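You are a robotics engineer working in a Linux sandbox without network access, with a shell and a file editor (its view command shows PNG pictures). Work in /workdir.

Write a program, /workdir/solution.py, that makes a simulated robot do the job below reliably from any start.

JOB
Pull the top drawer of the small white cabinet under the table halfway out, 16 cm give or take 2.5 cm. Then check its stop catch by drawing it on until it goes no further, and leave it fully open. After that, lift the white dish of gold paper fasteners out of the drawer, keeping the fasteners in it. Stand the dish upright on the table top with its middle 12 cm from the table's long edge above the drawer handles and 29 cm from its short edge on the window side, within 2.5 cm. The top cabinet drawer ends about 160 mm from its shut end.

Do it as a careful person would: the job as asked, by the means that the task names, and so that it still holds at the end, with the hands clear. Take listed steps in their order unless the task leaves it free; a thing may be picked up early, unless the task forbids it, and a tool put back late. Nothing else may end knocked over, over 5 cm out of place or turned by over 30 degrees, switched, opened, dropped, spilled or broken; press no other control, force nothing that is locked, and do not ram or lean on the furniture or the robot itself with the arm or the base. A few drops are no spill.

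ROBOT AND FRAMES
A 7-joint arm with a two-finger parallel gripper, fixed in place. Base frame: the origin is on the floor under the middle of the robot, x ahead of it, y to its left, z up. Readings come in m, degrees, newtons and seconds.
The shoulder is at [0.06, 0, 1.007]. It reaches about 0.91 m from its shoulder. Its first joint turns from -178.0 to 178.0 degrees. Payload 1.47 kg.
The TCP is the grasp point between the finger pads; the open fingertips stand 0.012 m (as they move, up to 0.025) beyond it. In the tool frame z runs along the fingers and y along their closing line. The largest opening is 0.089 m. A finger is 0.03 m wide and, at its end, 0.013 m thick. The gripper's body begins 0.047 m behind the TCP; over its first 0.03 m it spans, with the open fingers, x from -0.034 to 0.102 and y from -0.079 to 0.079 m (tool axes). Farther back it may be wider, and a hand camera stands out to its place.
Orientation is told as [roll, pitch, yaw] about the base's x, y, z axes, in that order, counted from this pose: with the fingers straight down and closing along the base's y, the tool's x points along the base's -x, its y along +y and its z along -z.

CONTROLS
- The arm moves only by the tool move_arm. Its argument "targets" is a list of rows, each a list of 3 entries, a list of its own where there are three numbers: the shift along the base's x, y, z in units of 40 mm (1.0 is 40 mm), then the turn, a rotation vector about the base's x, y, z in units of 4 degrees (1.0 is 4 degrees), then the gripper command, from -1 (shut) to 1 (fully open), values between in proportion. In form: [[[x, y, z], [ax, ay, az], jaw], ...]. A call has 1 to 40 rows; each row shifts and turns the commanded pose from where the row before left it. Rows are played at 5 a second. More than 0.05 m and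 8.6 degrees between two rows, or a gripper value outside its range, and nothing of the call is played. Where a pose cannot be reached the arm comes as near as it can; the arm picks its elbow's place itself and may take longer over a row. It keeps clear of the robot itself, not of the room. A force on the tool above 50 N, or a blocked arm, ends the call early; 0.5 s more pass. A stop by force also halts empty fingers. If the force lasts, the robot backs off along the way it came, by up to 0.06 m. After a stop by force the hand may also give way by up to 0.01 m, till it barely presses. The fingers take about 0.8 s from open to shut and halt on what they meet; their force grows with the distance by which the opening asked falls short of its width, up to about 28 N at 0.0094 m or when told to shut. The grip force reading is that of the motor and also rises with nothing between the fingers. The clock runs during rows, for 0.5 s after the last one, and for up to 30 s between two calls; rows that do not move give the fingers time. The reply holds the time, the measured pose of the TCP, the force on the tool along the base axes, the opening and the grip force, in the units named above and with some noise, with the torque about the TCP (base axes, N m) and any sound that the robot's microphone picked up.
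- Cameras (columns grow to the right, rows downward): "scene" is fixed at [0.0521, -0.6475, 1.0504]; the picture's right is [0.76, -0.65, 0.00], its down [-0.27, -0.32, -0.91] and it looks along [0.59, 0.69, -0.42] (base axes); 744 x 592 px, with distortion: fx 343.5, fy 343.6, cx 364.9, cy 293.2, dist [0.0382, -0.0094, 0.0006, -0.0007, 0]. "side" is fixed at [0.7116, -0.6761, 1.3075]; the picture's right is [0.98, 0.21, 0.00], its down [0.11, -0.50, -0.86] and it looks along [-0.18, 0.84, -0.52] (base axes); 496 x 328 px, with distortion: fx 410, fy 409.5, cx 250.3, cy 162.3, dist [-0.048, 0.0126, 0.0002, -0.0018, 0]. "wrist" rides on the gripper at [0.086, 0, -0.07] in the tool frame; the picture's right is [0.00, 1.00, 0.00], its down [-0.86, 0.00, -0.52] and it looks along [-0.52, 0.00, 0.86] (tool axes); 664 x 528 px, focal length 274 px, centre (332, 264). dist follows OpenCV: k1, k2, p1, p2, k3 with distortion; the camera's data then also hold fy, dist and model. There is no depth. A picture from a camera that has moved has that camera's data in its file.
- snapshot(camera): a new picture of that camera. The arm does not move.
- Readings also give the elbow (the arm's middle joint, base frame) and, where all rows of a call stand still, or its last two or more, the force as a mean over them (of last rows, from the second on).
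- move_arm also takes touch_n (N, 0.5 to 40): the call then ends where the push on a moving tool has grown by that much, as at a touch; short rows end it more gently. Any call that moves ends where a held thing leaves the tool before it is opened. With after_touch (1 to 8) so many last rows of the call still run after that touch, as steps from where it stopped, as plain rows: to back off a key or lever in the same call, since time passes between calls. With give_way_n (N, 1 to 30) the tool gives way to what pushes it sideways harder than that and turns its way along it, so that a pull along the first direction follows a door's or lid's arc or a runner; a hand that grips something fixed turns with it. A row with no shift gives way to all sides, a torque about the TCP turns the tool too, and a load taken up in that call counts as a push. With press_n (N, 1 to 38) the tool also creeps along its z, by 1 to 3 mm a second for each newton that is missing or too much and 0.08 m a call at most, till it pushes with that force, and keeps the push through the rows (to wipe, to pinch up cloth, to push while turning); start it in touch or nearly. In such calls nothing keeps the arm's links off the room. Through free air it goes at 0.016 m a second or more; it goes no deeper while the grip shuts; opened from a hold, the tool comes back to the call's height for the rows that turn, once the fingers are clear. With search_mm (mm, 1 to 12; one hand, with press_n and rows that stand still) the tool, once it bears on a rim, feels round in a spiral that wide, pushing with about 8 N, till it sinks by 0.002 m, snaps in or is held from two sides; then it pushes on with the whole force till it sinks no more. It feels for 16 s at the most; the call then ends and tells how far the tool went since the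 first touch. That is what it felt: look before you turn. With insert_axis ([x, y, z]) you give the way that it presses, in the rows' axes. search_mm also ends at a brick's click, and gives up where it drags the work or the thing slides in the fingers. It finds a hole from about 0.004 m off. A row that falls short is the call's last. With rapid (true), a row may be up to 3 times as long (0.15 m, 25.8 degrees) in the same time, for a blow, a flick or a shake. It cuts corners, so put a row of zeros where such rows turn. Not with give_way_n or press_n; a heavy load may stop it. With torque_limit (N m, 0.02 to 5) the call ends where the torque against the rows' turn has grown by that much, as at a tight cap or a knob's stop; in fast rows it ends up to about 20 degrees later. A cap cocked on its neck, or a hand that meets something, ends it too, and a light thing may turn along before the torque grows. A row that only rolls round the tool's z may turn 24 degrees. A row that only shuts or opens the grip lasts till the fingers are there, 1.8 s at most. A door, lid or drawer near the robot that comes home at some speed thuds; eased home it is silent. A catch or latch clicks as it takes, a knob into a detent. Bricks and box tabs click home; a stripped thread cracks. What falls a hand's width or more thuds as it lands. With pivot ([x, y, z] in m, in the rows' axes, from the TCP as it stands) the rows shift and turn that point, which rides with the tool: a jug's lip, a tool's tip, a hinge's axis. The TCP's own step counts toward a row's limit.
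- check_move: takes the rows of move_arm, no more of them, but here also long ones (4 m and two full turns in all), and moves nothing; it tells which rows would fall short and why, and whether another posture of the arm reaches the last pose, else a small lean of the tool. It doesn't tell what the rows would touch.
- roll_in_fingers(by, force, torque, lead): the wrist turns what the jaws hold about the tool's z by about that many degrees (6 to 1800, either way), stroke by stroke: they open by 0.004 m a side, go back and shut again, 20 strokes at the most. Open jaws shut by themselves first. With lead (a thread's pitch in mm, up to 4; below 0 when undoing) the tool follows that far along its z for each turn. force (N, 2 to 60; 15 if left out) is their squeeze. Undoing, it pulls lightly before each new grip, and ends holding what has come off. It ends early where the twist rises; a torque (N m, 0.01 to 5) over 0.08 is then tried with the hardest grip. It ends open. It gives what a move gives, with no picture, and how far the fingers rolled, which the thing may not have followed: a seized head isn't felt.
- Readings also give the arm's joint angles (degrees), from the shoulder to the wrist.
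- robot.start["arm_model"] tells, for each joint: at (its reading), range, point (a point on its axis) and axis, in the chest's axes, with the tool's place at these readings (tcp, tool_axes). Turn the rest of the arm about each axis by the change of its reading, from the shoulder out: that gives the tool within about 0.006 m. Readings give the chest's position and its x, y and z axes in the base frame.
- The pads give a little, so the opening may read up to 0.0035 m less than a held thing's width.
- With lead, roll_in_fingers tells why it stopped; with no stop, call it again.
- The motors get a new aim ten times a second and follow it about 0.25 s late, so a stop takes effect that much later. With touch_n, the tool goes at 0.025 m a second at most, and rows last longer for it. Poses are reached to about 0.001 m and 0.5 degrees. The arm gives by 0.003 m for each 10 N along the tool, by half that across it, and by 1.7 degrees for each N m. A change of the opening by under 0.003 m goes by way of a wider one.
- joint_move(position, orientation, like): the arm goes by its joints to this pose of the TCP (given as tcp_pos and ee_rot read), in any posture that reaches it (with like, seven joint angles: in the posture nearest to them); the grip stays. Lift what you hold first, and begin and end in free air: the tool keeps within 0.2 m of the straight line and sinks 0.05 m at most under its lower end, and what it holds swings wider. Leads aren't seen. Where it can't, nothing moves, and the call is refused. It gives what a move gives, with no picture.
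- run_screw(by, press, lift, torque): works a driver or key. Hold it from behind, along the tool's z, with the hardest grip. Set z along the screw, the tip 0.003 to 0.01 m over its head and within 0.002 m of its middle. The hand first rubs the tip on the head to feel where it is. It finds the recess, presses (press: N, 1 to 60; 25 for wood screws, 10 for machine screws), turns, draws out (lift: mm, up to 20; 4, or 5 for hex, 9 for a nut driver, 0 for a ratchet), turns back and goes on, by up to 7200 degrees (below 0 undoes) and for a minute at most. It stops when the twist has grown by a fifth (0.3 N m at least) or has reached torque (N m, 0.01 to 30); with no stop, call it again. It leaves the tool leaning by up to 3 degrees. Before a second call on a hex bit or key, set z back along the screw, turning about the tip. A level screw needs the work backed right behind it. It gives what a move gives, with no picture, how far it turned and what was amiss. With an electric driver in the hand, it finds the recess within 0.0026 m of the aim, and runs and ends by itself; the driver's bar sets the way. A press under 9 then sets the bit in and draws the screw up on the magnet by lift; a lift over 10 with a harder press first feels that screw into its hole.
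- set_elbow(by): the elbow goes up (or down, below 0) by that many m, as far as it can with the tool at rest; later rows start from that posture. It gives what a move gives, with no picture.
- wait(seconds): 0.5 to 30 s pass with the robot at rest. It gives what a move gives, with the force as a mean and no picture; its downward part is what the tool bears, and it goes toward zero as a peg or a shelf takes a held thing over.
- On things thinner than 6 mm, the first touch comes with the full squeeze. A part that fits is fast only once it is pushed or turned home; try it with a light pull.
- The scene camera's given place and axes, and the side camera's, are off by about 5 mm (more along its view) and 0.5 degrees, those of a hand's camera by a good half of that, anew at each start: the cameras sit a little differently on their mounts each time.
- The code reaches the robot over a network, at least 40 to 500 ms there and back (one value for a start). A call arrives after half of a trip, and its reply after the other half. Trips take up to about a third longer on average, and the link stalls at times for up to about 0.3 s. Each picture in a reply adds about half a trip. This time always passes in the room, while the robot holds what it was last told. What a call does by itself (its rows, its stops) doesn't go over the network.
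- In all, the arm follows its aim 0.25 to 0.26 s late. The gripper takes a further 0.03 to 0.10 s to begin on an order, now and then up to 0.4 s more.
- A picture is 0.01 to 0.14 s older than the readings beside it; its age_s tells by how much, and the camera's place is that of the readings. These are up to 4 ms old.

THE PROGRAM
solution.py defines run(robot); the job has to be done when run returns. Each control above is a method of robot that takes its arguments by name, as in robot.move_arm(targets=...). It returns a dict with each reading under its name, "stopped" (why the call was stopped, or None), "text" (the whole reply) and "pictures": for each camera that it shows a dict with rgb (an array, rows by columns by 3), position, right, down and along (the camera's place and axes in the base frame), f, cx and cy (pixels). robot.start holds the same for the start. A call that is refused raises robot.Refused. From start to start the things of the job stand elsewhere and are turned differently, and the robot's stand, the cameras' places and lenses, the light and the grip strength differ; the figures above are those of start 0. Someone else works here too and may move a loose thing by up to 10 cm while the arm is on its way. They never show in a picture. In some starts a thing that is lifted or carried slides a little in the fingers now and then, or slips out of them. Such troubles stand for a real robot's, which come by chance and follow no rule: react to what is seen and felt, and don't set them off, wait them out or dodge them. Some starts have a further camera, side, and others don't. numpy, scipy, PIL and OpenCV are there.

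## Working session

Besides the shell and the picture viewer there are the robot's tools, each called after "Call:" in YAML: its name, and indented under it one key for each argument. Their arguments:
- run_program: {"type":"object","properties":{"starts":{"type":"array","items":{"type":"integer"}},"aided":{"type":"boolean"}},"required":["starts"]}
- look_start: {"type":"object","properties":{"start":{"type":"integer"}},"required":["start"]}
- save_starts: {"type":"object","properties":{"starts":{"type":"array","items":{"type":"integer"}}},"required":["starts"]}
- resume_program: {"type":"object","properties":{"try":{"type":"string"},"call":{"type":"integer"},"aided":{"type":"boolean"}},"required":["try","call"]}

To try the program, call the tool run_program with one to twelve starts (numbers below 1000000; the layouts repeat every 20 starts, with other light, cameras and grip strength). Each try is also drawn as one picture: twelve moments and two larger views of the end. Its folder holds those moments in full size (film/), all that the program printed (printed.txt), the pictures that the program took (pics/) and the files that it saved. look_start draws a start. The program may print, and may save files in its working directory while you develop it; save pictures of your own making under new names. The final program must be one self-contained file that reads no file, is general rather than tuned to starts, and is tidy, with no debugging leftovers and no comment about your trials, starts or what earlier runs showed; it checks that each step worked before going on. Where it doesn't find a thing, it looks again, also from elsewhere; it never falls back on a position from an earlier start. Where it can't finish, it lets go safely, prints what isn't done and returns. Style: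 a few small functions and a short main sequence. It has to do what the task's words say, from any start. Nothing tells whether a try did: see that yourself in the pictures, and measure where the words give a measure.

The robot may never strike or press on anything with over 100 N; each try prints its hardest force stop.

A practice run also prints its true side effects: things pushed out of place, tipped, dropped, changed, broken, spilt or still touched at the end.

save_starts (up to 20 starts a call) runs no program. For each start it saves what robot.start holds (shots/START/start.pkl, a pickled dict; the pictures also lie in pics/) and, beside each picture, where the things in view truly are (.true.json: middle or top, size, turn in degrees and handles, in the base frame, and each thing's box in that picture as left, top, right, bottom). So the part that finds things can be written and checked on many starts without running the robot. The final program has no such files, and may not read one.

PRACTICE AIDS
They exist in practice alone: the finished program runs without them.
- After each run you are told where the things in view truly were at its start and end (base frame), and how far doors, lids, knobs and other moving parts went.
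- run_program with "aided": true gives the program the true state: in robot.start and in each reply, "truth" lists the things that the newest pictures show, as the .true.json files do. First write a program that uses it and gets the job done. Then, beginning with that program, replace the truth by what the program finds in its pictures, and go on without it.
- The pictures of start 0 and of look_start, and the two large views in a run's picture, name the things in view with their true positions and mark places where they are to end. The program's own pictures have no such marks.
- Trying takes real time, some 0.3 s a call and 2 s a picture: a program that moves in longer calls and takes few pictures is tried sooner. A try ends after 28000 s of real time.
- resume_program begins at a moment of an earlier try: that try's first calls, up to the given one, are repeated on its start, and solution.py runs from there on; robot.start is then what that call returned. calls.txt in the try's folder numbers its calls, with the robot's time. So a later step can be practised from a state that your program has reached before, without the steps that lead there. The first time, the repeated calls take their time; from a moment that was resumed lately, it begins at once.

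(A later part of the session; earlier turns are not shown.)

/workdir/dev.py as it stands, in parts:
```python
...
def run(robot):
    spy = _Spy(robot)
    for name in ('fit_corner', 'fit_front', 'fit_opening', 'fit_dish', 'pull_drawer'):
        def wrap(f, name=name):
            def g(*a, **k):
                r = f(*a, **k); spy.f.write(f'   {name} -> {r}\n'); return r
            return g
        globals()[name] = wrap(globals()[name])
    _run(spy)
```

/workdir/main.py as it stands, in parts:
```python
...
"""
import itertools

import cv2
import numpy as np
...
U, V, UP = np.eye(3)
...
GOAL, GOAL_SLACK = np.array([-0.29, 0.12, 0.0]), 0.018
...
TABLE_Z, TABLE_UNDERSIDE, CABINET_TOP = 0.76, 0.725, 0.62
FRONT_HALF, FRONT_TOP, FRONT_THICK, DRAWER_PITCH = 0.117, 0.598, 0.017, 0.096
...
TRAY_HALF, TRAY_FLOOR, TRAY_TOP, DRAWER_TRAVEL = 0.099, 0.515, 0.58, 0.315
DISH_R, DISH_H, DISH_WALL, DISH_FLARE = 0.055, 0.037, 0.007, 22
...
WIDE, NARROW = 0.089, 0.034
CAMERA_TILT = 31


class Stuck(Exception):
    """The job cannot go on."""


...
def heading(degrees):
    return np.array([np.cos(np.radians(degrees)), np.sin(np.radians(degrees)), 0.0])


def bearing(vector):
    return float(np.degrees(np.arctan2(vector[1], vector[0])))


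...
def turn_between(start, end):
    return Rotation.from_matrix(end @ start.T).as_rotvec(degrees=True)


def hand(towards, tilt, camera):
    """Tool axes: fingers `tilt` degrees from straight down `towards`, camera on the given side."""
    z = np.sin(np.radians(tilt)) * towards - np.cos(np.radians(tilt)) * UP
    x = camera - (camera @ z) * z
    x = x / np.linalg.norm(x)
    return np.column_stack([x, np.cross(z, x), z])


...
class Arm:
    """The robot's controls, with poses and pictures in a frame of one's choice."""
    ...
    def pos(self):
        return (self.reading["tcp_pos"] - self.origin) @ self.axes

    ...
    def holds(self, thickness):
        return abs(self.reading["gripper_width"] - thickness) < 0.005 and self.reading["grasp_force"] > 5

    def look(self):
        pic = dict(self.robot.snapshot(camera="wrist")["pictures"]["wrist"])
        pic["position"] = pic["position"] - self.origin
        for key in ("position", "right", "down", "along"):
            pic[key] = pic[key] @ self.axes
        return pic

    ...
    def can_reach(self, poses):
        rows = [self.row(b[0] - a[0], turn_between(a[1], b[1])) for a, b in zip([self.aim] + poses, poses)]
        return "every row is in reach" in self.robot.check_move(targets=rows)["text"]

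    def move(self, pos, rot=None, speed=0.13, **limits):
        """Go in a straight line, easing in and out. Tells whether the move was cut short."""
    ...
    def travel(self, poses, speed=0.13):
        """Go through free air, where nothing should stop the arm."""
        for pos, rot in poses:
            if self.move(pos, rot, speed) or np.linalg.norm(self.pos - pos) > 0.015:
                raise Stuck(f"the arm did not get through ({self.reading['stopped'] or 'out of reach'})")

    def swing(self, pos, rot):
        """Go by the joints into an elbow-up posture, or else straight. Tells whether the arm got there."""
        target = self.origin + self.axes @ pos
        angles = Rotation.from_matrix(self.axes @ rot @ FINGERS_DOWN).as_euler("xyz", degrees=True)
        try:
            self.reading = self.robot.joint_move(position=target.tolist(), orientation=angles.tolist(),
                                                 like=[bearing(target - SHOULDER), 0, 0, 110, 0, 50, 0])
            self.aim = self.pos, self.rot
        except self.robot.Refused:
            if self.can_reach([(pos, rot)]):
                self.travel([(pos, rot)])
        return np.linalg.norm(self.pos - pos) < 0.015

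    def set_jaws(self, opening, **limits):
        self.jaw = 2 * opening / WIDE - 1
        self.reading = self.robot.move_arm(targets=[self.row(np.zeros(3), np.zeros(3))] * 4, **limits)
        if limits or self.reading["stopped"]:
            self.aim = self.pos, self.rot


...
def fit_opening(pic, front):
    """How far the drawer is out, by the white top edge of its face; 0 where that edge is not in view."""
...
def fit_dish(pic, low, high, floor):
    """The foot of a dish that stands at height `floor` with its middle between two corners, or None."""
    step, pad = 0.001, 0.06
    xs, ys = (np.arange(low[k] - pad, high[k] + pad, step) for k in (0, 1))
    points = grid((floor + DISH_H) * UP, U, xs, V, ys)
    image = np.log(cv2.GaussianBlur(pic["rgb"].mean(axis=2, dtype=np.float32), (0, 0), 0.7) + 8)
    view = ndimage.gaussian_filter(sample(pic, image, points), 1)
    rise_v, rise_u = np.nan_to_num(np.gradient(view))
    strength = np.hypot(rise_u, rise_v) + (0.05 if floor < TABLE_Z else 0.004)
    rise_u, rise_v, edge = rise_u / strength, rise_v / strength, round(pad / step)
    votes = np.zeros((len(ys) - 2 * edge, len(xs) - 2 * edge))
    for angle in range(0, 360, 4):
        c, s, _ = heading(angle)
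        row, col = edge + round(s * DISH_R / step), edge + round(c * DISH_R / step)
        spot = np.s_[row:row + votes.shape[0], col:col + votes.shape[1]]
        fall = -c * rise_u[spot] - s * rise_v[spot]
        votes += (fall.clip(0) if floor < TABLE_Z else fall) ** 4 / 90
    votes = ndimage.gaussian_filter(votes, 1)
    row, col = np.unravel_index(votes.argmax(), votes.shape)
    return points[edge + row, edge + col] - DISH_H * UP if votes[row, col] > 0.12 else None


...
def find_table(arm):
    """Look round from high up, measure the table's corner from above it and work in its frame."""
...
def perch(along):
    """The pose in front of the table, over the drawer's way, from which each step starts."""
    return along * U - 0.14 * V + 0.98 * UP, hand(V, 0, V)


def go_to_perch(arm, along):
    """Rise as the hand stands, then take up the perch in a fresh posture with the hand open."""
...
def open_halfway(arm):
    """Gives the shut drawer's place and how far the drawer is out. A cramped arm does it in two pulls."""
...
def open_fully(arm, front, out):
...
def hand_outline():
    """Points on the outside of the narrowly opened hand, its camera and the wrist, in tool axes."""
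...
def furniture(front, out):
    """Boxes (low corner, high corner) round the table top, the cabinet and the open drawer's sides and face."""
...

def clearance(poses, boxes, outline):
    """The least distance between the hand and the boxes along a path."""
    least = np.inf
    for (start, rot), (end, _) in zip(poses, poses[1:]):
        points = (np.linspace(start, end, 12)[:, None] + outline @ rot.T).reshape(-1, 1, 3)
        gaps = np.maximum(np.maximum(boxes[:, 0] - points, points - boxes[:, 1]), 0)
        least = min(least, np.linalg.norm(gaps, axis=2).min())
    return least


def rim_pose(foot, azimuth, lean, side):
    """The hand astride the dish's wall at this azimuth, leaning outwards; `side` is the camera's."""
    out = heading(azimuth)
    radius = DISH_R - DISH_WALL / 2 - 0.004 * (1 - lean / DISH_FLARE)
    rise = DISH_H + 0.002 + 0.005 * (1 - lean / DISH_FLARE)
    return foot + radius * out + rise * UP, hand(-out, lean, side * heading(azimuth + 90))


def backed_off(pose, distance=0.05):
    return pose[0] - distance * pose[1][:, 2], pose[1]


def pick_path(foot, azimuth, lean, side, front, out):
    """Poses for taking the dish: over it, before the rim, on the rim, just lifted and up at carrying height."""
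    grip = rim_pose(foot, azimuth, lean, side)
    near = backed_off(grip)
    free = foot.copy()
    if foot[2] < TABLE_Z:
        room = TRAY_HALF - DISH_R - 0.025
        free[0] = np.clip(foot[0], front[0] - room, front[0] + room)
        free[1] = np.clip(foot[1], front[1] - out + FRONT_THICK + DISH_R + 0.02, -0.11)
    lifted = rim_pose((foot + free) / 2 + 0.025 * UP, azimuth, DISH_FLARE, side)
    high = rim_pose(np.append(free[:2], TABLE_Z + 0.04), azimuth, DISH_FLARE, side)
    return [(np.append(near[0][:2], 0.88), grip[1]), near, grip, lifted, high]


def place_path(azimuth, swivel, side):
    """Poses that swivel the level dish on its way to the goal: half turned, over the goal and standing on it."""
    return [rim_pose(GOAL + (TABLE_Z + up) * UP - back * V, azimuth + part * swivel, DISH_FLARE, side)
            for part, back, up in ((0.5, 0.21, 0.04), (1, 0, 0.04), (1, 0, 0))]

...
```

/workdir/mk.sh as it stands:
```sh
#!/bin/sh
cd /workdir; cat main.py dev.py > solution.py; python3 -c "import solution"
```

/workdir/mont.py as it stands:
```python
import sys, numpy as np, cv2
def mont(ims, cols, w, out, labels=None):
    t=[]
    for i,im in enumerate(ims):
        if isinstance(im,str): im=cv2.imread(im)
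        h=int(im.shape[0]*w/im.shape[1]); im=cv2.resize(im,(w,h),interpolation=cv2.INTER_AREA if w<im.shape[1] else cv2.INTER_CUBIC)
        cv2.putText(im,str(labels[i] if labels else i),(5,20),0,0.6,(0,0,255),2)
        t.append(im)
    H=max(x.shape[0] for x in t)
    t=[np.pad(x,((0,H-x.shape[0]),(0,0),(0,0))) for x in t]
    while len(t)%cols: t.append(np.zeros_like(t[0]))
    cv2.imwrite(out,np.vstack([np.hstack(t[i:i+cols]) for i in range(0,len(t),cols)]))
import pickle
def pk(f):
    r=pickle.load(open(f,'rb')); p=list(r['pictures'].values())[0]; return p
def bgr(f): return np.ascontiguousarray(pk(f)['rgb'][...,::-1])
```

View /workdir/runs/011_start5/film.png

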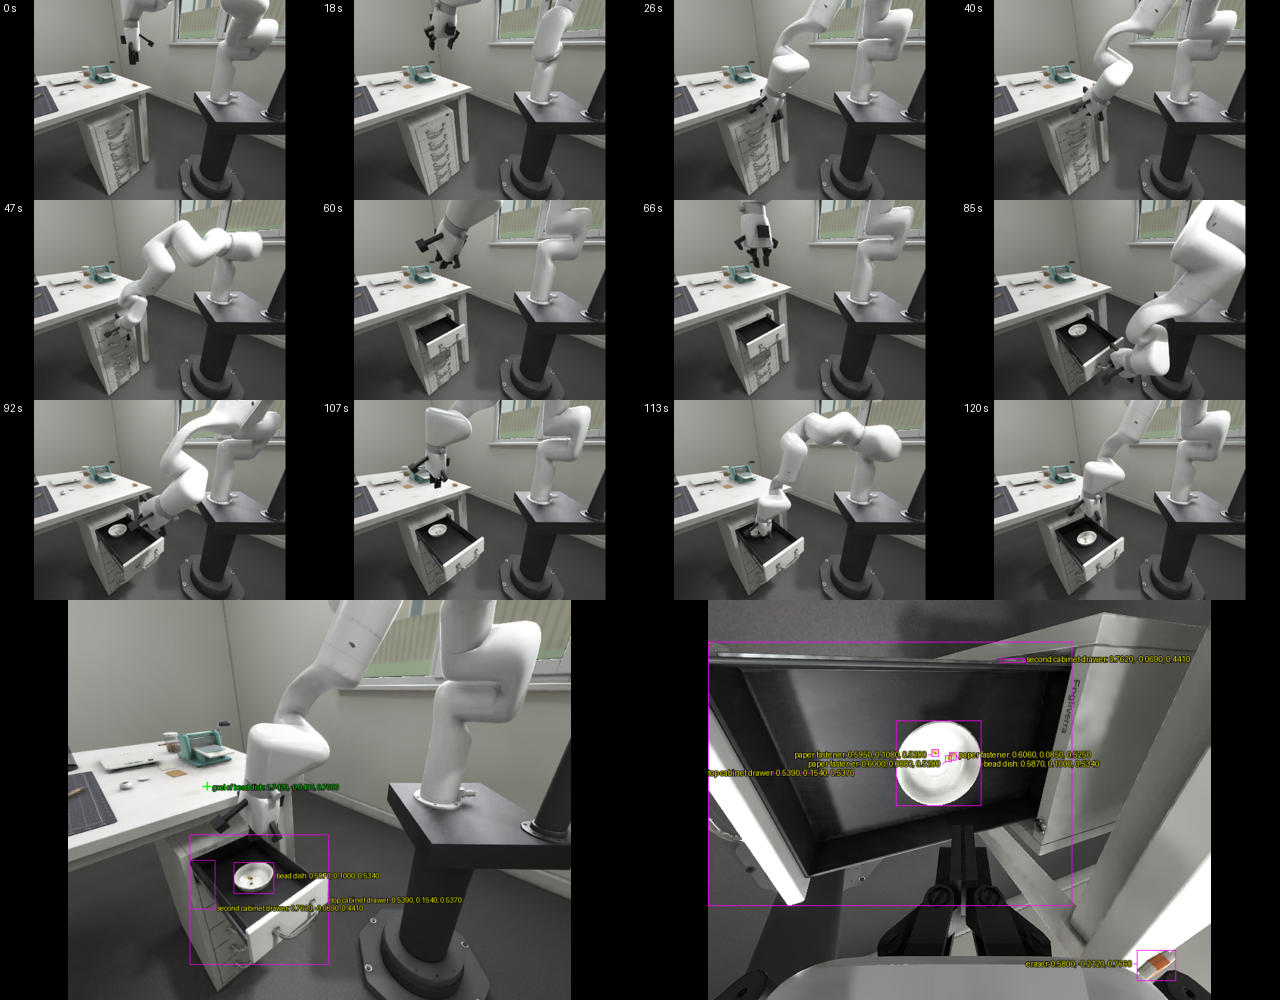

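```bash
cd /workdir && python3 -c "
from mont import mont
import glob
f=sorted(glob.glob('runs/011_start5/pics/*wrist.png'))[-4:]+sorted(glob.glob('runs/011_start0/pics/*wrist.png'))[-8:]
mont(f,4,480,'m1.png',[x.split('/')[1][4:]+x.split('/')[-1][:3] for x in f])
"; tail -12 runs/011_start5/calls.txt | cut -c1-250
```

```text
45 98.6 s snapshot
46 100.3 s check_move
47 102.3 s move_arm
48 106.9 s move_arm
49 109.9 s move_arm
50 110.0 s snapshot
51 113.3 s move_arm
52 115.0 s move_arm
53 115.1 s snapshot
54 117.0 s move_arm
55 117.1 s snapshot
56 120.0 s move_arm
```

View /workdir/m1.png

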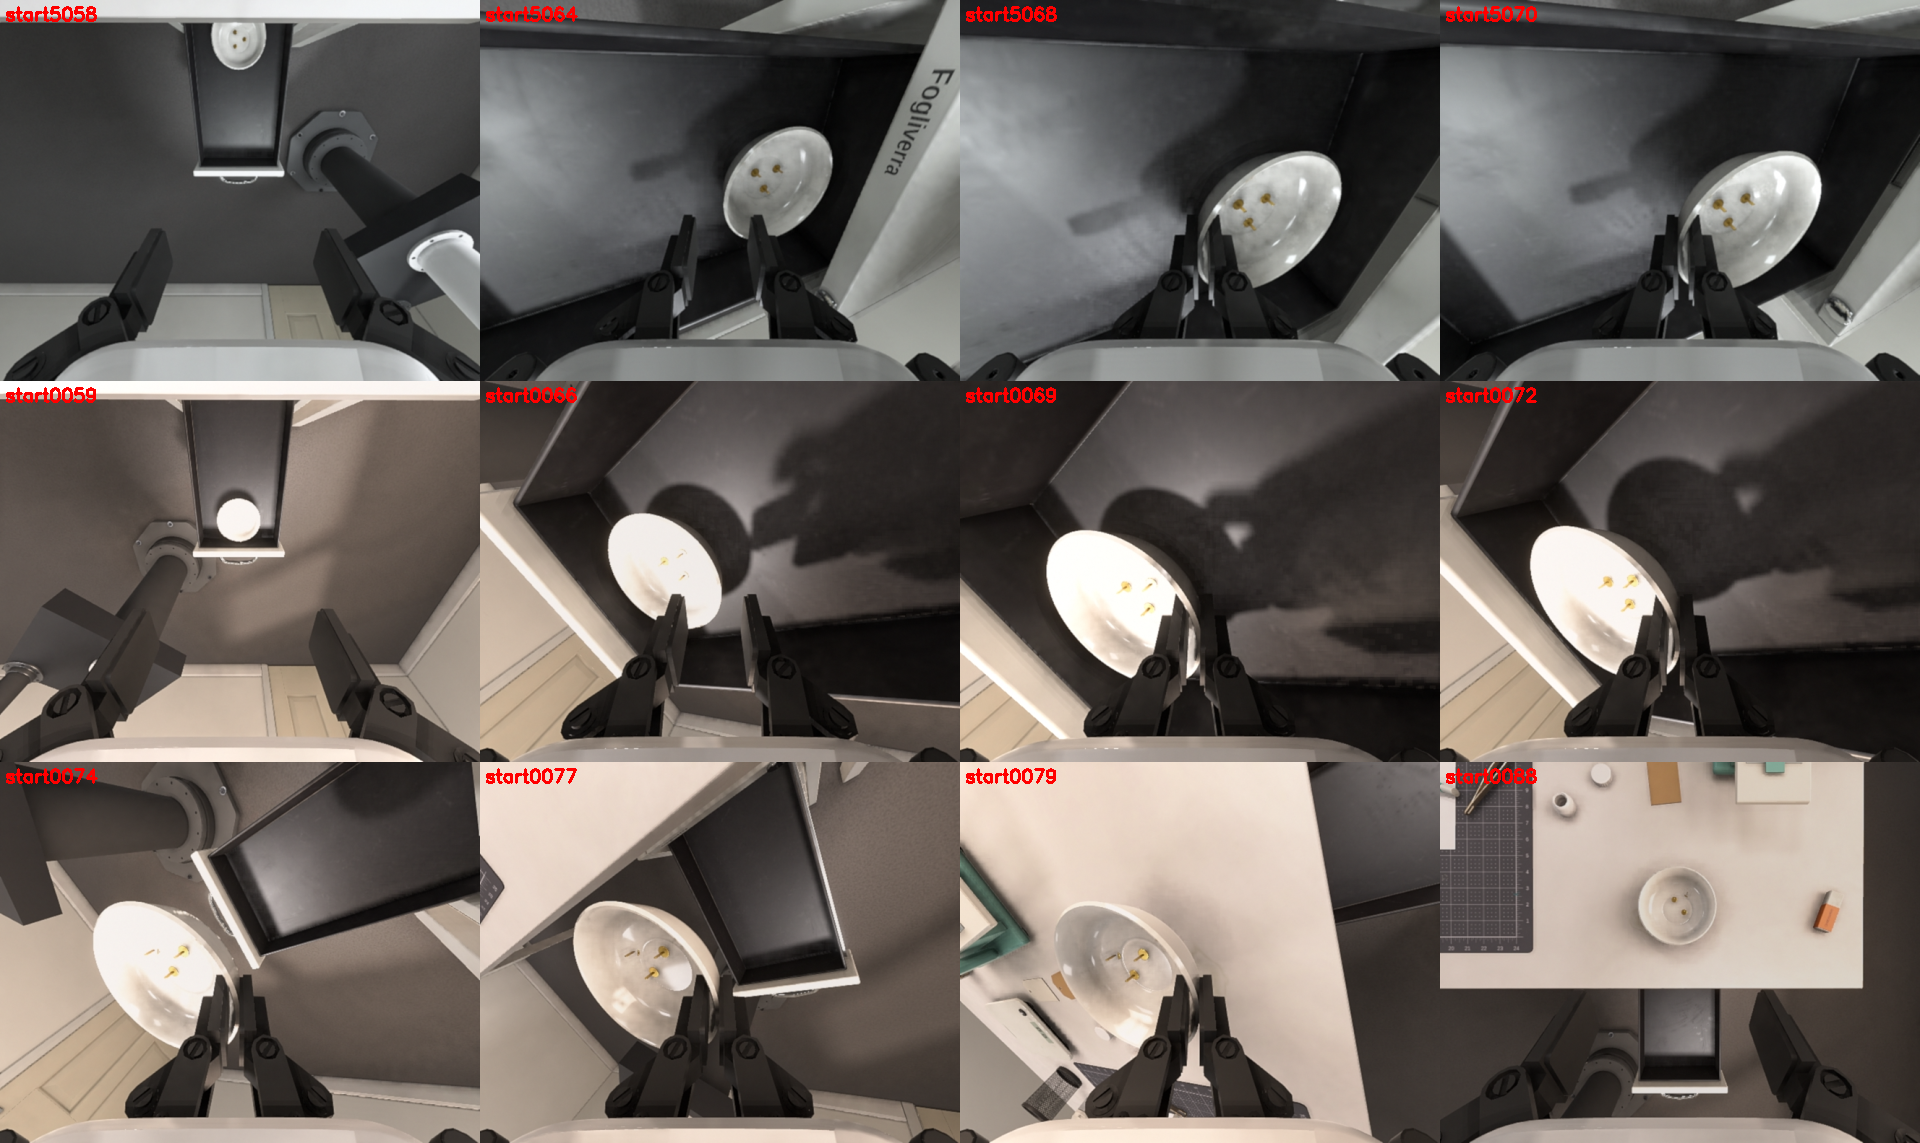

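```bash
cd /workdir && cp main.py main_v1.py && python3 - <<'EOF'
s=open('main.py').read()
a=s.index('def clearance(')
new='''def clearance(poses, boxes, outline):
    """The least distance between the hand and the boxes along a path."""
    least = np.inf
    for (start, rot), (end, last) in zip(poses, poses[1:]):
        parts = np.linspace(0, 1, 12)[:, None]
        rots = Rotation.from_rotvec(parts * turn_between(rot, last), degrees=True).as_matrix() @ rot
        points = (start + parts * (end - start))[:, None] + outline @ rots.transpose(0, 2, 1)
        points = points.reshape(-1, 1, 3)
        gaps = np.maximum(np.maximum(boxes[:, 0] - points, points - boxes[:, 1]), 0)
        least = min(least, np.linalg.norm(gaps, axis=2).min())
    return least


def rim_pose(foot, grip):
    """The hand astride the wall of a dish that stands at `foot`."""
    out, upright = heading(grip.azimuth), 1 - grip.lean / DISH_FLARE
    radius, rise = DISH_R - DISH_WALL / 2 - 0.004 * upright, DISH_H + 0.002 + 0.005 * upright
    return foot + radius * out + rise * UP, hand(-out, grip.lean, grip.side * heading(grip.azimuth + 90))


def backed_off(pose, distance=0.05):
    return pose[0] - distance * pose[1][:, 2], pose[1]


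def way_in(foot, grip):
    """Poses for taking the dish: high over it, before its rim and on its rim."""
    near = backed_off(rim_pose(foot, grip))
    return [(np.append(near[0][:2], 0.88), near[1]), near, rim_pose(foot, grip)]


def way_up(foot, grip, front, out):
    """Poses that lift the dish, level, to carrying height. Out of the drawer it rises over the drawer's floor."""
    free, level = foot.copy(), grip._replace(lean=DISH_FLARE)
    if foot[2] < TABLE_Z:
        room = TRAY_HALF - DISH_R - 0.025
        free[0] = np.clip(foot[0], front[0] - room, front[0] + room)
        free[1] = np.clip(foot[1], front[1] - out + FRONT_THICK + DISH_R + 0.02, -0.11)
    return [rim_pose((foot + free) / 2 + 0.025 * UP, level), rim_pose(np.append(free[:2], CARRY_Z), level)]


def way_across(start, grip, swivel):
    """Poses that bring the dish from `start` at carrying height to above the goal, turning it by `swivel`."""
    end = GOAL + CARRY_Z * UP
    return [rim_pose(start + part * (end - start), Grip(grip.azimuth + part * swivel, DISH_FLARE, grip.side))
            for part in ((0.5, 1) if abs(swivel) > 60 else (1,))]


def plan_carry(arm, foot, front, out):
    """The roomiest grip on the rim from which the dish can also be set down, and the way across for it."""
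    boxes, outline, options = furniture(front, out), hand_outline(), []
    facing = bearing(arm.shoulder - GOAL)
    for grip in map(Grip._make, itertools.product(range(0, 360, 15), (DISH_FLARE, 11, 0), (-1, 1))):
        path = way_in(foot, grip) + way_up(foot, grip, front, out)
        room = clearance(path, boxes, outline)
        start = path[-1][0] - rim_pose(np.zeros(3), grip._replace(lean=DISH_FLARE))[0]
        for end in (facing, facing - 30, facing + 30):
            swivel = (end - grip.azimuth + 180) % 360 - 180
            merit = 1000 * min(room, 0.02) + grip.lean / 2.5 - abs(swivel) / 30 - abs(end - facing) / 20
            if room > 0.005 and heading(end) @ V < 0.1:
                options.append((merit, grip, path, way_across(start, grip, swivel)))
    options.sort(key=lambda option: -option[0])
    for _, grip, path, across in options[:60]:
        down = across[-1][0] - (CARRY_Z - TABLE_Z) * UP, across[-1][1]
        if arm.can_reach(path + across + [down, backed_off(down)]):
            return grip, across
    raise Stuck("no grip on the dish is in reach")


def find_dish(arm, front, out):
    """Look into the drawer and then at the table, from one place after another. Gives the dish's foot."""
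    spare = TRAY_HALF - DISH_R + 0.01
    in_drawer = front - spare * U + (DISH_R - out) * V, front + spare * U, TRAY_FLOOR
    on_table = GOAL - 0.16 * (U + 0.7 * V), GOAL + 0.16 * (U + V), TABLE_Z
    for aside, back in ((0, 0), (0.08, 0.06), (-0.08, 0.12)):
        over_drawer = perch(front[0] + aside)[0] - back * V, hand(V, back * 100, V)
        over_table = GOAL + aside * U - (0.1 + back) * V + 0.97 * UP, hand(V, CAMERA_TILT, V)
        for view, area in ((over_drawer, in_drawer), (over_table, on_table)):
            foot = fit_dish(arm.look(), *area) if arm.swing(*view) else None
            if foot is not None:
                return foot
    raise Stuck("the dish was not found")


def take_dish(arm, foot, grip):
    """Close in, look again and grip the rim. Gives the dish's foot, or None with the hand drawn back."""
    arm.set_jaws(NARROW)
    arm.travel(way_in(foot, grip)[:2])
    seen = fit_dish(arm.look(), foot - 0.015, foot + 0.015, foot[2])
    if seen is not None:
        _, near, rim = way_in(seen, grip)
        arm.travel([near])
        arm.move(*rim, speed=0.025, touch_n=3)
        if np.linalg.norm(arm.pos - rim[0]) < 0.006:
            arm.set_jaws(0)
            if arm.holds(DISH_WALL):
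                return seen
            arm.set_jaws(NARROW)
    arm.travel(way_in(foot, grip)[1::-1])
    return None


def carry_dish(arm, up, across):
    """Tells whether the dish is still in the hand. If it is not, the hand ends above the table's level."""
    for pose in up + across:
        arm.move(*pose, speed=0.1)
        if not arm.holds(DISH_WALL):
            if arm.pos[2] < CARRY_Z:
                arm.travel(up[-1:])
            arm.travel([(arm.pos + 0.06 * UP, arm.rot)])
            return False
        if np.linalg.norm(arm.pos - pose[0]) > 0.015:
            raise Stuck("the arm was held up with the dish in hand")
    return True


def set_down(arm, floor):
    """Lower the dish till it is felt to stand, let go and draw the hand back."""
    for _ in range(3):
        start = arm.pos
        arm.move(np.append(start[:2], floor + DISH_H - 0.008), speed=0.02, touch_n=2.5)
        if arm.pos[2] < floor + DISH_H + 0.008 or start[2] - arm.pos[2] < 0.002:
            break
    arm.set_jaws(0.028)
    arm.move(*backed_off(arm.aim), speed=0.05)
    arm.move(arm.pos + 0.06 * UP)


def move_dish(arm, front, out):
    """Carry the dish, again if it slips or is moved, till it is seen at the goal and the drawer still open."""
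    for _ in range(7):
        seen = fit_opening(arm.look(), front)
        if 0 < seen < out - 0.015:
            out = open_fully(arm, front, seen)
        foot = find_dish(arm, front, out)
        if np.linalg.norm(foot - GOAL - TABLE_Z * UP) < GOAL_SLACK:
            return
        go_to_perch(arm, front[0])
        grip, across = plan_carry(arm, foot, front, out)
        foot = take_dish(arm, foot, grip)
        if foot is not None and carry_dish(arm, way_up(foot, grip, front, out), across):
            set_down(arm, TABLE_Z)
        go_to_perch(arm, front[0])
    raise Stuck("the dish did not come to its place")


def let_go(arm):
    """Stand a held dish on the table, or back in the drawer if it is still below the table; else just open."""
    if not arm.holds(DISH_WALL):
        arm.set_jaws(max(NARROW, arm.reading["gripper_width"]))
        arm.move(*backed_off(arm.aim), touch_n=4)
    elif arm.pos[2] < CARRY_Z + DISH_H - 0.015:
        set_down(arm, TRAY_FLOOR)
    else:
        arm.move(arm.pos + max(GOAL[1] - arm.pos[1], 0) * V, touch_n=4)
        set_down(arm, TABLE_Z)


def run(robot):
    arm = Arm(robot)
    left = ["pulling the drawer halfway out", "drawing it to its stop", "standing the dish on the table"]
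    try:
        find_table(arm)
        front, out = open_halfway(arm)
        left.pop(0)
        out = open_fully(arm, front, out)
        left.pop(0)
        move_dish(arm, front, out)
    except (Stuck, robot.Refused) as trouble:
        print(f"Not done: {', '.join(left)} ({trouble}).")
        let_go(arm)
'''
s=s[:a]+new
s=s.replace('import itertools\n','import itertools\nfrom collections import namedtuple\n')
s=s.replace('''CAMERA_TILT = 31
''','''CAMERA_TILT = 31
CARRY_Z = TABLE_Z + 0.035

# A grip on the dish's rim: where round it, how far the hand leans outwards, and the camera's side.
Grip = namedtuple("Grip", "azimuth lean side")
''')
s=s.replace('''        target = self.origin + self.axes @ pos
''','''        target = self.origin + self.axes @ pos
''')
s=s.replace('''    row, col = np.unravel_index(votes.argmax(), votes.shape)
    return points''','''    row, col = np.unravel_index(votes.argmax(), votes.shape)
    DEBUG.append(round(float(votes[row, col]), 3))
    return points''')
s=s.replace('class Stuck(Exception):','DEBUG = []\n\n\nclass Stuck(Exception):')
open('main.py','w').write(s)
d=open('dev.py').read()
d=d.replace("'fit_dish', 'pull_drawer')","'fit_dish', 'pull_drawer', 'plan_carry')").replace("spy.f.write(f'   {name} -> {r}\\n')","spy.f.write(f'   {name} -> {r[0] if name == \"plan_carry\" else r} {DEBUG[-1:] if name == \"fit_dish\" else \"\"}\\n')")
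open('dev.py','w').write(d)
EOF
./mk.sh; grep -n "spy.f.write" dev.py
```

```text
37:                r = f(*a, **k); spy.f.write(f'   {name} -> {r[0] if name == "plan_carry" else r} {DEBUG[-1:] if name == "fit_dish" else ""}\n'); return r
```

Call:
run_program:
  starts: [5,2,3,7,9,11,13,14,18,1,4,8]
  aided: true

```text
start 5: the program ran to its end; ended at 146 s after 73 calls; force stops 0; side effects: none; picture: runs/012_start5/film.png
truly, at the start (base frame, m): top cabinet drawer middle [0.762, -0.069, 0.537], slid to 0.0 (shut 0.0, open 0.315); right front of the table top [0.686, -0.078, 0.76], turned -135.0 degrees; eraser middle [0.58, -0.212, 0.766], turned -65.0 degrees; embossing folder middle [0.816, -0.292, 0.822], turned to -0.0 degrees (shut 0.0, open 100.0); press bed middle [0.824, -0.3, 0.816], slid to 0.0 (shut 0.0, open 0.172); gift tag middle [0.909, -0.18, 0.761], turned -129.0 degrees
truly, at the end (base frame, m): top cabinet drawer middle [0.539, 0.154, 0.537], slid to 0.315 (shut 0.0, open 0.315); bead dish middle [0.742, -0.048, 0.778], turned -97.0 degrees; right front of the table top [0.686, -0.078, 0.76], turned -135.0 degrees; paper fastener middle [0.731, -0.042, 0.772], turned -98.0 degrees; paper fastener middle [0.754, -0.047, 0.772], turned -98.0 degrees; paper fastener middle [0.739, -0.064, 0.772], turned -98.0 degrees; eraser middle [0.58, -0.212, 0.766], turned -65.0 degrees; stud pot middle [0.981, -0.039, 0.769], turned -135.0 degrees; gift tag middle [0.909, -0.18, 0.761], turned -129.0 degrees; embossing folder middle [0.816, -0.292, 0.822], turned to -0.0 degrees (shut 0.0, open 100.0); press bed middle [0.824, -0.3, 0.816], slid to 0.0 (shut 0.0, open 0.172); stud pot lid middle [0.978, -0.114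, 0.764], turned -135.0 degrees
truly, parts that move: top cabinet drawer slides from 0 (shut) to 315 (open) mm: 0 at the start, 0 to 315 on the way, 315 at the end; embossing folder turns from 0 (shut) to 100 (open) degrees: -0 at the start, -0 to -0 on the way, -0 at the end; press bed slides from 0 (shut) to 172 (open) mm: 0 at the start, 0 to 0 on the way, 0 at the end; second cabinet drawer slides from 0 (shut) to 315 (open) mm: 0 at the start, 0 to 0 on the way, 0 at the end; third cabinet drawer slides from 0 (shut) to 315 (open) mm: 0 at the start, 0 to 0 on the way, 0 at the end; fourth cabinet drawer slides from 0 (shut) to 315 (open) mm: 0 at the start, 0 to 0 on the way, 0 at the end; fifth cabinet drawer slides from 0 (shut) to 315 (open) mm: 0 at the start, 0 to 0 on the way, 0 at the end; press crank turns from 0 (shut) to 1080 (open) degrees: 0 at the start, 0 to 0 on the way, 0 at the end

start 2: the program ran to its end; ended at 103 s after 44 calls; force stops 1, the hardest at 50 N; side effects: bead dish was dragged, not carried; picture: runs/012_start2/film.png
truly, at the start (base frame, m): top cabinet drawer middle [0.635, 0.267, 0.537], slid to 0.0 (shut 0.0, open 0.315); right front of the table top [0.643, 0.191, 0.76], turned -45.0 degrees; eraser middle [0.778, 0.085, 0.766], turned 25.0 degrees
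truly, at the end (base frame, m): top cabinet drawer middle [0.412, 0.044, 0.537], slid to 0.315 (shut 0.0, open 0.315); bead dish middle [0.402, 0.034, 0.534], turned -45.0 degrees; right front of the table top [0.643, 0.191, 0.76], turned -45.0 degrees; paper fastener middle [0.387, 0.031, 0.528], turned -45.0 degrees; paper fastener middle [0.41, 0.026, 0.528], turned -45.0 degrees; paper fastener middle [0.404, 0.048, 0.528], turned -45.0 degrees
truly, parts that move: top cabinet drawer slides from 0 (shut) to 315 (open) mm: 0 at the start, 0 to 315 on the way, 315 at the end; embossing folder turns from 0 (shut) to 100 (open) degrees: -0 at the start, -0 to -0 on the way, -0 at the end; press bed slides from 0 (shut) to 172 (open) mm: 0 at the start, 0 to 0 on the way, 0 at the end; second cabinet drawer slides from 0 (shut) to 315 (open) mm: 0 at the start, 0 to 0 on the way, 0 at the end; third cabinet drawer slides from 0 (shut) to 315 (open) mm: 0 at the start, 0 to 0 on the way, 0 at the end; fourth cabinet drawer slides from 0 (shut) to 315 (open) mm: 0 at the start, 0 to 0 on the way, 0 at the end; fifth cabinet drawer slides from 0 (shut) to 315 (open) mm: 0 at the start, 0 to 0 on the way, 0 at the end
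Not done: drawing it to its stop, standing the dish on the table (the arm did not get back above the drawer).

start 3: the program ran to its end; ended at 175 s after 74 calls; force stops 0; side effects: none; picture: runs/012_start3/film.png
truly, at the start (base frame, m): top cabinet drawer middle [0.741, 0.232, 0.537], slid to 0.0 (shut 0.0, open 0.315); right front of the table top [0.75, 0.156, 0.76], turned -45.0 degrees
truly, at the end (base frame, m): top cabinet drawer middle [0.518, 0.009, 0.537], slid to 0.315 (shut 0.0, open 0.315); bead dish middle [0.721, 0.211, 0.778], turned 75.0 degrees; right front of the table top [0.75, 0.156, 0.76], turned -45.0 degrees; paper fastener middle [0.708, 0.206, 0.772], turned 74.0 degrees; paper fastener middle [0.731, 0.198, 0.772], turned 75.0 degrees; paper fastener middle [0.726, 0.22, 0.772], turned 74.0 degrees; eraser middle [0.884, 0.049, 0.766], turned 25.0 degrees; gift tag middle [0.852, 0.378, 0.761], turned -39.0 degrees; stud pot middle [0.711, 0.451, 0.769], turned -45.0 degrees; embossing folder middle [0.964, 0.286, 0.822], turned to -0.0 degrees (shut 0.0, open 100.0); press bed middle [0.972, 0.293, 0.816], slid to 0.0 (shut 0.0, open 0.172); stud pot lid middle [0.786, 0.447, 0.764], turned -45.0 degrees
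truly, parts that move: top cabinet drawer slides from 0 (shut) to 315 (open) mm: 0 at the start, 0 to 315 on the way, 315 at the end; embossing folder turns from 0 (shut) to 100 (open) degrees: -0 at the start, -0 to -0 on the way, -0 at the end; press bed slides from 0 (shut) to 172 (open) mm: 0 at the start, 0 to 0 on the way, 0 at the end; second cabinet drawer slides from 0 (shut) to 315 (open) mm: 0 at the start, 0 to 0 on the way, 0 at the end; third cabinet drawer slides from 0 (shut) to 315 (open) mm: 0 at the start, 0 to 0 on the way, 0 at the end; fourth cabinet drawer slides from 0 (shut) to 315 (open) mm: 0 at the start, 0 to 0 on the way, 0 at the end; fifth cabinet drawer slides from 0 (shut) to 315 (open) mm: 0 at the start, 0 to 0 on the way, 0 at the end; tweezers leaf turns from 0 (shut) to 5 (open) degrees: -0 at the start, -0 to -0 on the way, -0 at the end

start 7: the program ran to its end; ended at 160 s after 82 calls; force stops 1, the hardest at 65 N; side effects: bead dish was dragged, not carried; picture: runs/012_start7/film.png
truly, at the start (base frame, m): top cabinet drawer middle [0.705, 0.267, 0.537], slid to 0.0 (shut 0.0, open 0.315); right front of the table top [0.714, 0.191, 0.76], turned -45.0 degrees
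truly, at the end (base frame, m): top cabinet drawer middle [0.521, 0.083, 0.537], slid to 0.2609 (shut 0.0, open 0.315); bead dish middle [0.555, 0.117, 0.534], turned -45.0 degrees; right front of the table top [0.714, 0.191, 0.76], turned -45.0 degrees
truly, parts that move: top cabinet drawer slides from 0 (shut) to 315 (open) mm: 0 at the start, 0 to 273.7 on the way, 260.9 at the end; embossing folder turns from 0 (shut) to 100 (open) degrees: -0 at the start, -0 to -0 on the way, -0 at the end; press bed slides from 0 (shut) to 172 (open) mm: 0 at the start, 0 to 0 on the way, 0 at the end; second cabinet drawer slides from 0 (shut) to 315 (open) mm: 0 at the start, 0 to 0 on the way, 0 at the end; third cabinet drawer slides from 0 (shut) to 315 (open) mm: 0 at the start, 0 to 0 on the way, 0 at the end; fourth cabinet drawer slides from 0 (shut) to 315 (open) mm: 0 at the start, 0 to 0 on the way, 0 at the end; fifth cabinet drawer slides from 0 (shut) to 315 (open) mm: 0 at the start, 0 to 0 on the way, 0 at the end
Not done: drawing it to its stop, standing the dish on the table (the arm did not get through (out of reach)).

start 9: the program ran to its end; ended at 128 s after 52 calls; force stops 1, the hardest at 50 N; side effects: bead dish was dragged, not carried; picture: runs/012_start9/film.png
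truly, at the start (base frame, m): top cabinet drawer middle [0.705, 0.267, 0.537], slid to 0.0 (shut 0.0, open 0.315); right front of the table top [0.714, 0.191, 0.76], turned -45.0 degrees
truly, at the end (base frame, m): top cabinet drawer middle [0.524, 0.086, 0.537], slid to 0.2564 (shut 0.0, open 0.315); bead dish middle [0.559, 0.121, 0.534], turned -45.0 degrees; right front of the table top [0.714, 0.191, 0.76], turned -45.0 degrees
truly, parts that move: top cabinet drawer slides from 0 (shut) to 315 (open) mm: 0 at the start, 0 to 268.7 on the way, 256.4 at the end; embossing folder turns from 0 (shut) to 100 (open) degrees: -0 at the start, -0 to -0 on the way, -0 at the end; press bed slides from 0 (shut) to 172 (open) mm: 0 at the start, 0 to 0 on the way, 0 at the end; second cabinet drawer slides from 0 (shut) to 315 (open) mm: 0 at the start, 0 to 0 on the way, 0 at the end; third cabinet drawer slides from 0 (shut) to 315 (open) mm: 0 at the start, 0 to 0 on the way, 0 at the end; fourth cabinet drawer slides from 0 (shut) to 315 (open) mm: 0 at the start, 0 to 0 on the way, 0 at the end; fifth cabinet drawer slides from 0 (shut) to 315 (open) mm: 0 at the start, 0 to 0 on the way, 0 at the end
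Not done: drawing it to its stop, standing the dish on the table (the arm did not get through (out of reach)).

start 11: the program ran to its end; ended at 110 s after 52 calls; force stops 1, the hardest at 50 N; side effects: bead dish was dragged, not carried; picture: runs/012_start11/film.png
truly, at the start (base frame, m): top cabinet drawer middle [0.705, 0.267, 0.537], slid to 0.0 (shut 0.0, open 0.315); right front of the table top [0.714, 0.191, 0.76], turned -45.0 degrees
truly, at the end (base frame, m): top cabinet drawer middle [0.524, 0.086, 0.537], slid to 0.256 (shut 0.0, open 0.315); bead dish middle [0.51, 0.072, 0.534], turned -45.0 degrees; right front of the table top [0.714, 0.191, 0.76], turned -45.0 degrees
truly, parts that move: top cabinet drawer slides from 0 (shut) to 315 (open) mm: 0 at the start, 0 to 272 on the way, 256 at the end; embossing folder turns from 0 (shut) to 100 (open) degrees: -0 at the start, -0 to -0 on the way, -0 at the end; press bed slides from 0 (shut) to 172 (open) mm: 0 at the start, 0 to 0 on the way, 0 at the end; second cabinet drawer slides from 0 (shut) to 315 (open) mm: 0 at the start, 0 to 0 on the way, 0 at the end; third cabinet drawer slides from 0 (shut) to 315 (open) mm: 0 at the start, 0 to 0 on the way, 0 at the end; fourth cabinet drawer slides from 0 (shut) to 315 (open) mm: 0 at the start, 0 to 0 on the way, 0 at the end; fifth cabinet drawer slides from 0 (shut) to 315 (open) mm: 0 at the start, 0 to 0 on the way, 0 at the end
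Not done: drawing it to its stop, standing the dish on the table (the arm did not get through (out of reach)).

start 13: the program ran to its end; ended at 152 s after 73 calls; force stops 0; side effects: none; picture: runs/012_start13/film.png
truly, at the start (base frame, m): top cabinet drawer middle [0.705, 0.196, 0.537], slid to 0.0 (shut 0.0, open 0.315); right front of the table top [0.714, 0.12, 0.76], turned -45.0 degrees
truly, at the end (base frame, m): top cabinet drawer middle [0.483, -0.026, 0.537], slid to 0.315 (shut 0.0, open 0.315); bead dish middle [0.685, 0.175, 0.778], turned -59.0 degrees; right front of the table top [0.714, 0.12, 0.76], turned -45.0 degrees; paper fastener middle [0.671, 0.176, 0.772], turned -59.0 degrees; paper fastener middle [0.692, 0.166, 0.772], turned -58.0 degrees; paper fastener middle [0.691, 0.189, 0.772], turned -59.0 degrees; eraser middle [0.849, 0.014, 0.766], turned 25.0 degrees; gift tag middle [0.817, 0.343, 0.761], turned -39.0 degrees; stud pot middle [0.676, 0.415, 0.769], turned -45.0 degrees; embossing folder middle [0.929, 0.25, 0.822], turned to -0.0 degrees (shut 0.0, open 100.0); press bed middle [0.937, 0.258, 0.816], slid to 0.0 (shut 0.0, open 0.172); stud pot lid middle [0.75, 0.412, 0.764], turned -45.0 degrees
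truly, parts that move: top cabinet drawer slides from 0 (shut) to 315 (open) mm: 0 at the start, 0 to 315 on the way, 315 at the end; embossing folder turns from 0 (shut) to 100 (open) degrees: -0 at the start, -0 to -0 on the way, -0 at the end; press bed slides from 0 (shut) to 172 (open) mm: 0 at the start, 0 to 0 on the way, 0 at the end; second cabinet drawer slides from 0 (shut) to 315 (open) mm: 0 at the start, 0 to 0 on the way, 0 at the end; third cabinet drawer slides from 0 (shut) to 315 (open) mm: 0 at the start, 0 to 0 on the way, 0 at the end; fourth cabinet drawer slides from 0 (shut) to 315 (open) mm: 0 at the start, 0 to 0 on the way, 0 at the end; fifth cabinet drawer slides from 0 (shut) to 315 (open) mm: 0 at the start, 0 to 0 on the way, 0 at the end; tweezers leaf turns from 0 (shut) to 5 (open) degrees: -0 at the start, -0 to -0 on the way, -0 at the end

start 14: the program ran to its end; ended at 120 s after 52 calls; force stops 1, the hardest at 50 N; side effects: bead dish was dragged, not carried; picture: runs/012_start14/film.png
truly, at the start (base frame, m): top cabinet drawer middle [0.705, 0.267, 0.537], slid to 0.0 (shut 0.0, open 0.315); right front of the table top [0.714, 0.191, 0.76], turned -45.0 degrees; stud pot middle [0.676, 0.486, 0.769], turned -45.0 degrees; tweezers middle [0.617, 0.597, 0.767], turned 10.0 degrees; pick-up tool cap middle [0.569, 0.625, 0.768], turned 25.0 degrees; tweezers leaf middle [0.623, 0.591, 0.767], turned to -0.0 degrees (shut 0.0, open 5.0)
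truly, at the end (base frame, m): top cabinet drawer middle [0.525, 0.087, 0.537], slid to 0.2551 (shut 0.0, open 0.315); bead dish middle [0.571, 0.132, 0.534], turned -45.0 degrees; right front of the table top [0.714, 0.191, 0.76], turned -45.0 degrees
truly, parts that move: top cabinet drawer slides from 0 (shut) to 315 (open) mm: 0 at the start, 0 to 270.6 on the way, 255.1 at the end; tweezers leaf turns from 0 (shut) to 5 (open) degrees: -0 at the start, -0 to -0 on the way, -0 at the end; embossing folder turns from 0 (shut) to 100 (open) degrees: -0 at the start, -0 to -0 on the way, -0 at the end; press bed slides from 0 (shut) to 172 (open) mm: 0 at the start, 0 to 0 on the way, 0 at the end; second cabinet drawer slides from 0 (shut) to 315 (open) mm: 0 at the start, 0 to 0 on the way, 0 at the end; third cabinet drawer slides from 0 (shut) to 315 (open) mm: 0 at the start, 0 to 0 on the way, 0 at the end; fourth cabinet drawer slides from 0 (shut) to 315 (open) mm: 0 at the start, 0 to 0 on the way, 0 at the end; fifth cabinet drawer slides from 0 (shut) to 315 (open) mm: 0 at the start, 0 to 0 on the way, 0 at the end
Not done: drawing it to its stop, standing the dish on the table (the arm did not get through (out of reach)).

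start 18: the program ran to its end; ended at 198 s after 89 calls; force stops 1, the hardest at 52 N; side effects: none; picture: runs/012_start18/film.png
truly, at the start (base frame, m): top cabinet drawer middle [0.741, 0.303, 0.537], slid to 0.0 (shut 0.0, open 0.315); right front of the table top [0.749, 0.227, 0.76], turned -45.0 degrees
truly, at the end (base frame, m): top cabinet drawer middle [0.518, 0.08, 0.537], slid to 0.315 (shut 0.0, open 0.315); bead dish middle [0.723, 0.283, 0.778], turned 102.0 degrees; right front of the table top [0.749, 0.227, 0.76], turned -45.0 degrees; paper fastener middle [0.715, 0.273, 0.772], turned 102.0 degrees; paper fastener middle [0.739, 0.276, 0.772], turned 102.0 degrees; paper fastener middle [0.723, 0.294, 0.772], turned 102.0 degrees; eraser middle [0.884, 0.121, 0.766], turned 25.0 degrees; gift tag middle [0.852, 0.449, 0.761], turned -39.0 degrees; stud pot middle [0.711, 0.522, 0.769], turned -45.0 degrees; embossing folder middle [0.964, 0.357, 0.822], turned to -0.0 degrees (shut 0.0, open 100.0); press bed middle [0.972, 0.364, 0.816], slid to 0.0 (shut 0.0, open 0.172); stud pot lid middle [0.785, 0.518, 0.764], turned -45.0 degrees
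truly, parts that move: top cabinet drawer slides from 0 (shut) to 315 (open) mm: 0 at the start, 0 to 315 on the way, 315 at the end; embossing folder turns from 0 (shut) to 100 (open) degrees: -0 at the start, -0 to -0 on the way, -0 at the end; press bed slides from 0 (shut) to 172 (open) mm: 0 at the start, 0 to 0 on the way, 0 at the end; second cabinet drawer slides from 0 (shut) to 315 (open) mm: 0 at the start, 0 to 0 on the way, 0 at the end; third cabinet drawer slides from 0 (shut) to 315 (open) mm: 0 at the start, 0 to 0 on the way, 0 at the end; fourth cabinet drawer slides from 0 (shut) to 315 (open) mm: 0 at the start, 0 to 0 on the way, 0 at the end; fifth cabinet drawer slides from 0 (shut) to 315 (open) mm: 0 at the start, 0 to 0 on the way, 0 at the end; tweezers leaf turns from 0 (shut) to 5 (open) degrees: -0 at the start, -0 to -0 on the way, -0 at the end

start 1: the program ran to its end; ended at 148 s after 74 calls; force stops 0; side effects: none; picture: runs/012_start1/film.png
truly, at the start (base frame, m): top cabinet drawer middle [0.705, 0.197, 0.537], slid to 0.0 (shut 0.0, open 0.315); right front of the table top [0.714, 0.12, 0.76], turned -45.0 degrees
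truly, at the end (base frame, m): top cabinet drawer middle [0.483, -0.026, 0.537], slid to 0.315 (shut 0.0, open 0.315); bead dish middle [0.687, 0.181, 0.778], turned 80.0 degrees; right front of the table top [0.714, 0.12, 0.76], turned -45.0 degrees; paper fastener middle [0.674, 0.174, 0.772], turned 80.0 degrees; paper fastener middle [0.697, 0.169, 0.772], turned 80.0 degrees; paper fastener middle [0.69, 0.191, 0.772], turned 80.0 degrees; eraser middle [0.849, 0.014, 0.766], turned 25.0 degrees; gift tag middle [0.817, 0.343, 0.761], turned -39.0 degrees; stud pot middle [0.676, 0.416, 0.769], turned -45.0 degrees; embossing folder middle [0.929, 0.251, 0.822], turned to -0.0 degrees (shut 0.0, open 100.0); press bed middle [0.937, 0.258, 0.816], slid to 0.0 (shut 0.0, open 0.172); stud pot lid middle [0.75, 0.412, 0.764], turned -45.0 degrees
truly, parts that move: top cabinet drawer slides from 0 (shut) to 315 (open) mm: 0 at the start, 0 to 315 on the way, 315 at the end; embossing folder turns from 0 (shut) to 100 (open) degrees: -0 at the start, -0 to -0 on the way, -0 at the end; press bed slides from 0 (shut) to 172 (open) mm: 0 at the start, 0 to 0 on the way, 0 at the end; second cabinet drawer slides from 0 (shut) to 315 (open) mm: 0 at the start, 0 to 0 on the way, 0 at the end; third cabinet drawer slides from 0 (shut) to 315 (open) mm: 0 at the start, 0 to 0 on the way, 0 at the end; fourth cabinet drawer slides from 0 (shut) to 315 (open) mm: 0 at the start, 0 to 0 on the way, 0 at the end; fifth cabinet drawer slides from 0 (shut) to 315 (open) mm: 0 at the start, 0 to 0 on the way, 0 at the end; tweezers leaf turns from 0 (shut) to 5 (open) degrees: -0 at the start, -0 to -0 on the way, -0 at the end

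start 4: the program ran to its end; ended at 44 s after 21 calls; force stops 0; side effects: none; picture: runs/012_start4/film.png
truly, at the start (base frame, m): top cabinet drawer middle [0.31, 0.638, 0.537], slid to 0.0 (shut 0.0, open 0.315); right front of the table top [0.37, 0.59, 0.76], turned 0.0 degrees; eraser middle [0.54, 0.61, 0.766], turned 70.0 degrees
truly, at the end (base frame, m): top cabinet drawer middle [0.31, 0.638, 0.537], slid to 0.0 (shut 0.0, open 0.315); right front of the table top [0.37, 0.59, 0.76], turned 0.0 degrees; second cabinet drawer middle [0.31, 0.638, 0.441], slid to 0.0 (shut 0.0, open 0.315); eraser middle [0.54, 0.61, 0.766], turned 70.0 degrees; third cabinet drawer middle [0.31, 0.638, 0.345], slid to 0.0 (shut 0.0, open 0.315); stud pot middle [0.134, 0.772, 0.769], turned 0.0 degrees; gift tag middle [0.285, 0.82, 0.761], turned 6.0 degrees
truly, parts that move: top cabinet drawer slides from 0 (shut) to 315 (open) mm: 0 at the start, 0 to 0 on the way, 0 at the end; embossing folder turns from 0 (shut) to 100 (open) degrees: -0 at the start, -0 to -0 on the way, -0 at the end; press bed slides from 0 (shut) to 172 (open) mm: 0 at the start, 0 to 0 on the way, 0 at the end; second cabinet drawer slides from 0 (shut) to 315 (open) mm: 0 at the start, 0 to 0 on the way, 0 at the end; third cabinet drawer slides from 0 (shut) to 315 (open) mm: 0 at the start, 0 to 0 on the way, 0 at the end; fourth cabinet drawer slides from 0 (shut) to 315 (open) mm: 0 at the start, 0 to 0 on the way, 0 at the end
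Not done: pulling the drawer halfway out, drawing it to its stop, standing the dish on the table (the arm did not get through (out of reach)).

start 8: the program ran to its end; ended at 48 s after 21 calls; force stops 0; side effects: none; picture: runs/012_start8/film.png
truly, at the start (base frame, m): top cabinet drawer middle [0.31, 0.688, 0.537], slid to 0.0 (shut 0.0, open 0.315); right front of the table top [0.37, 0.64, 0.76], turned 0.0 degrees; eraser middle [0.54, 0.66, 0.766], turned 70.0 degrees
truly, at the end (base frame, m): top cabinet drawer middle [0.31, 0.688, 0.537], slid to 0.0 (shut 0.0, open 0.315); right front of the table top [0.37, 0.64, 0.76], turned 0.0 degrees; eraser middle [0.54, 0.66, 0.766], turned 70.0 degrees; second cabinet drawer middle [0.31, 0.688, 0.441], slid to 0.0 (shut 0.0, open 0.315)
truly, parts that move: top cabinet drawer slides from 0 (shut) to 315 (open) mm: 0 at the start, 0 to 0 on the way, 0 at the end; embossing folder turns from 0 (shut) to 100 (open) degrees: -0 at the start, -0 to -0 on the way, -0 at the end; press bed slides from 0 (shut) to 172 (open) mm: 0 at the start, 0 to 0 on the way, 0 at the end; second cabinet drawer slides from 0 (shut) to 315 (open) mm: 0 at the start, 0 to 0 on the way, 0 at the end; third cabinet drawer slides from 0 (shut) to 315 (open) mm: 0 at the start, 0 to 0 on the way, 0 at the end
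Not done: pulling the drawer halfway out, drawing it to its stop, standing the dish on the table (the arm did not get through (out of reach)).
```

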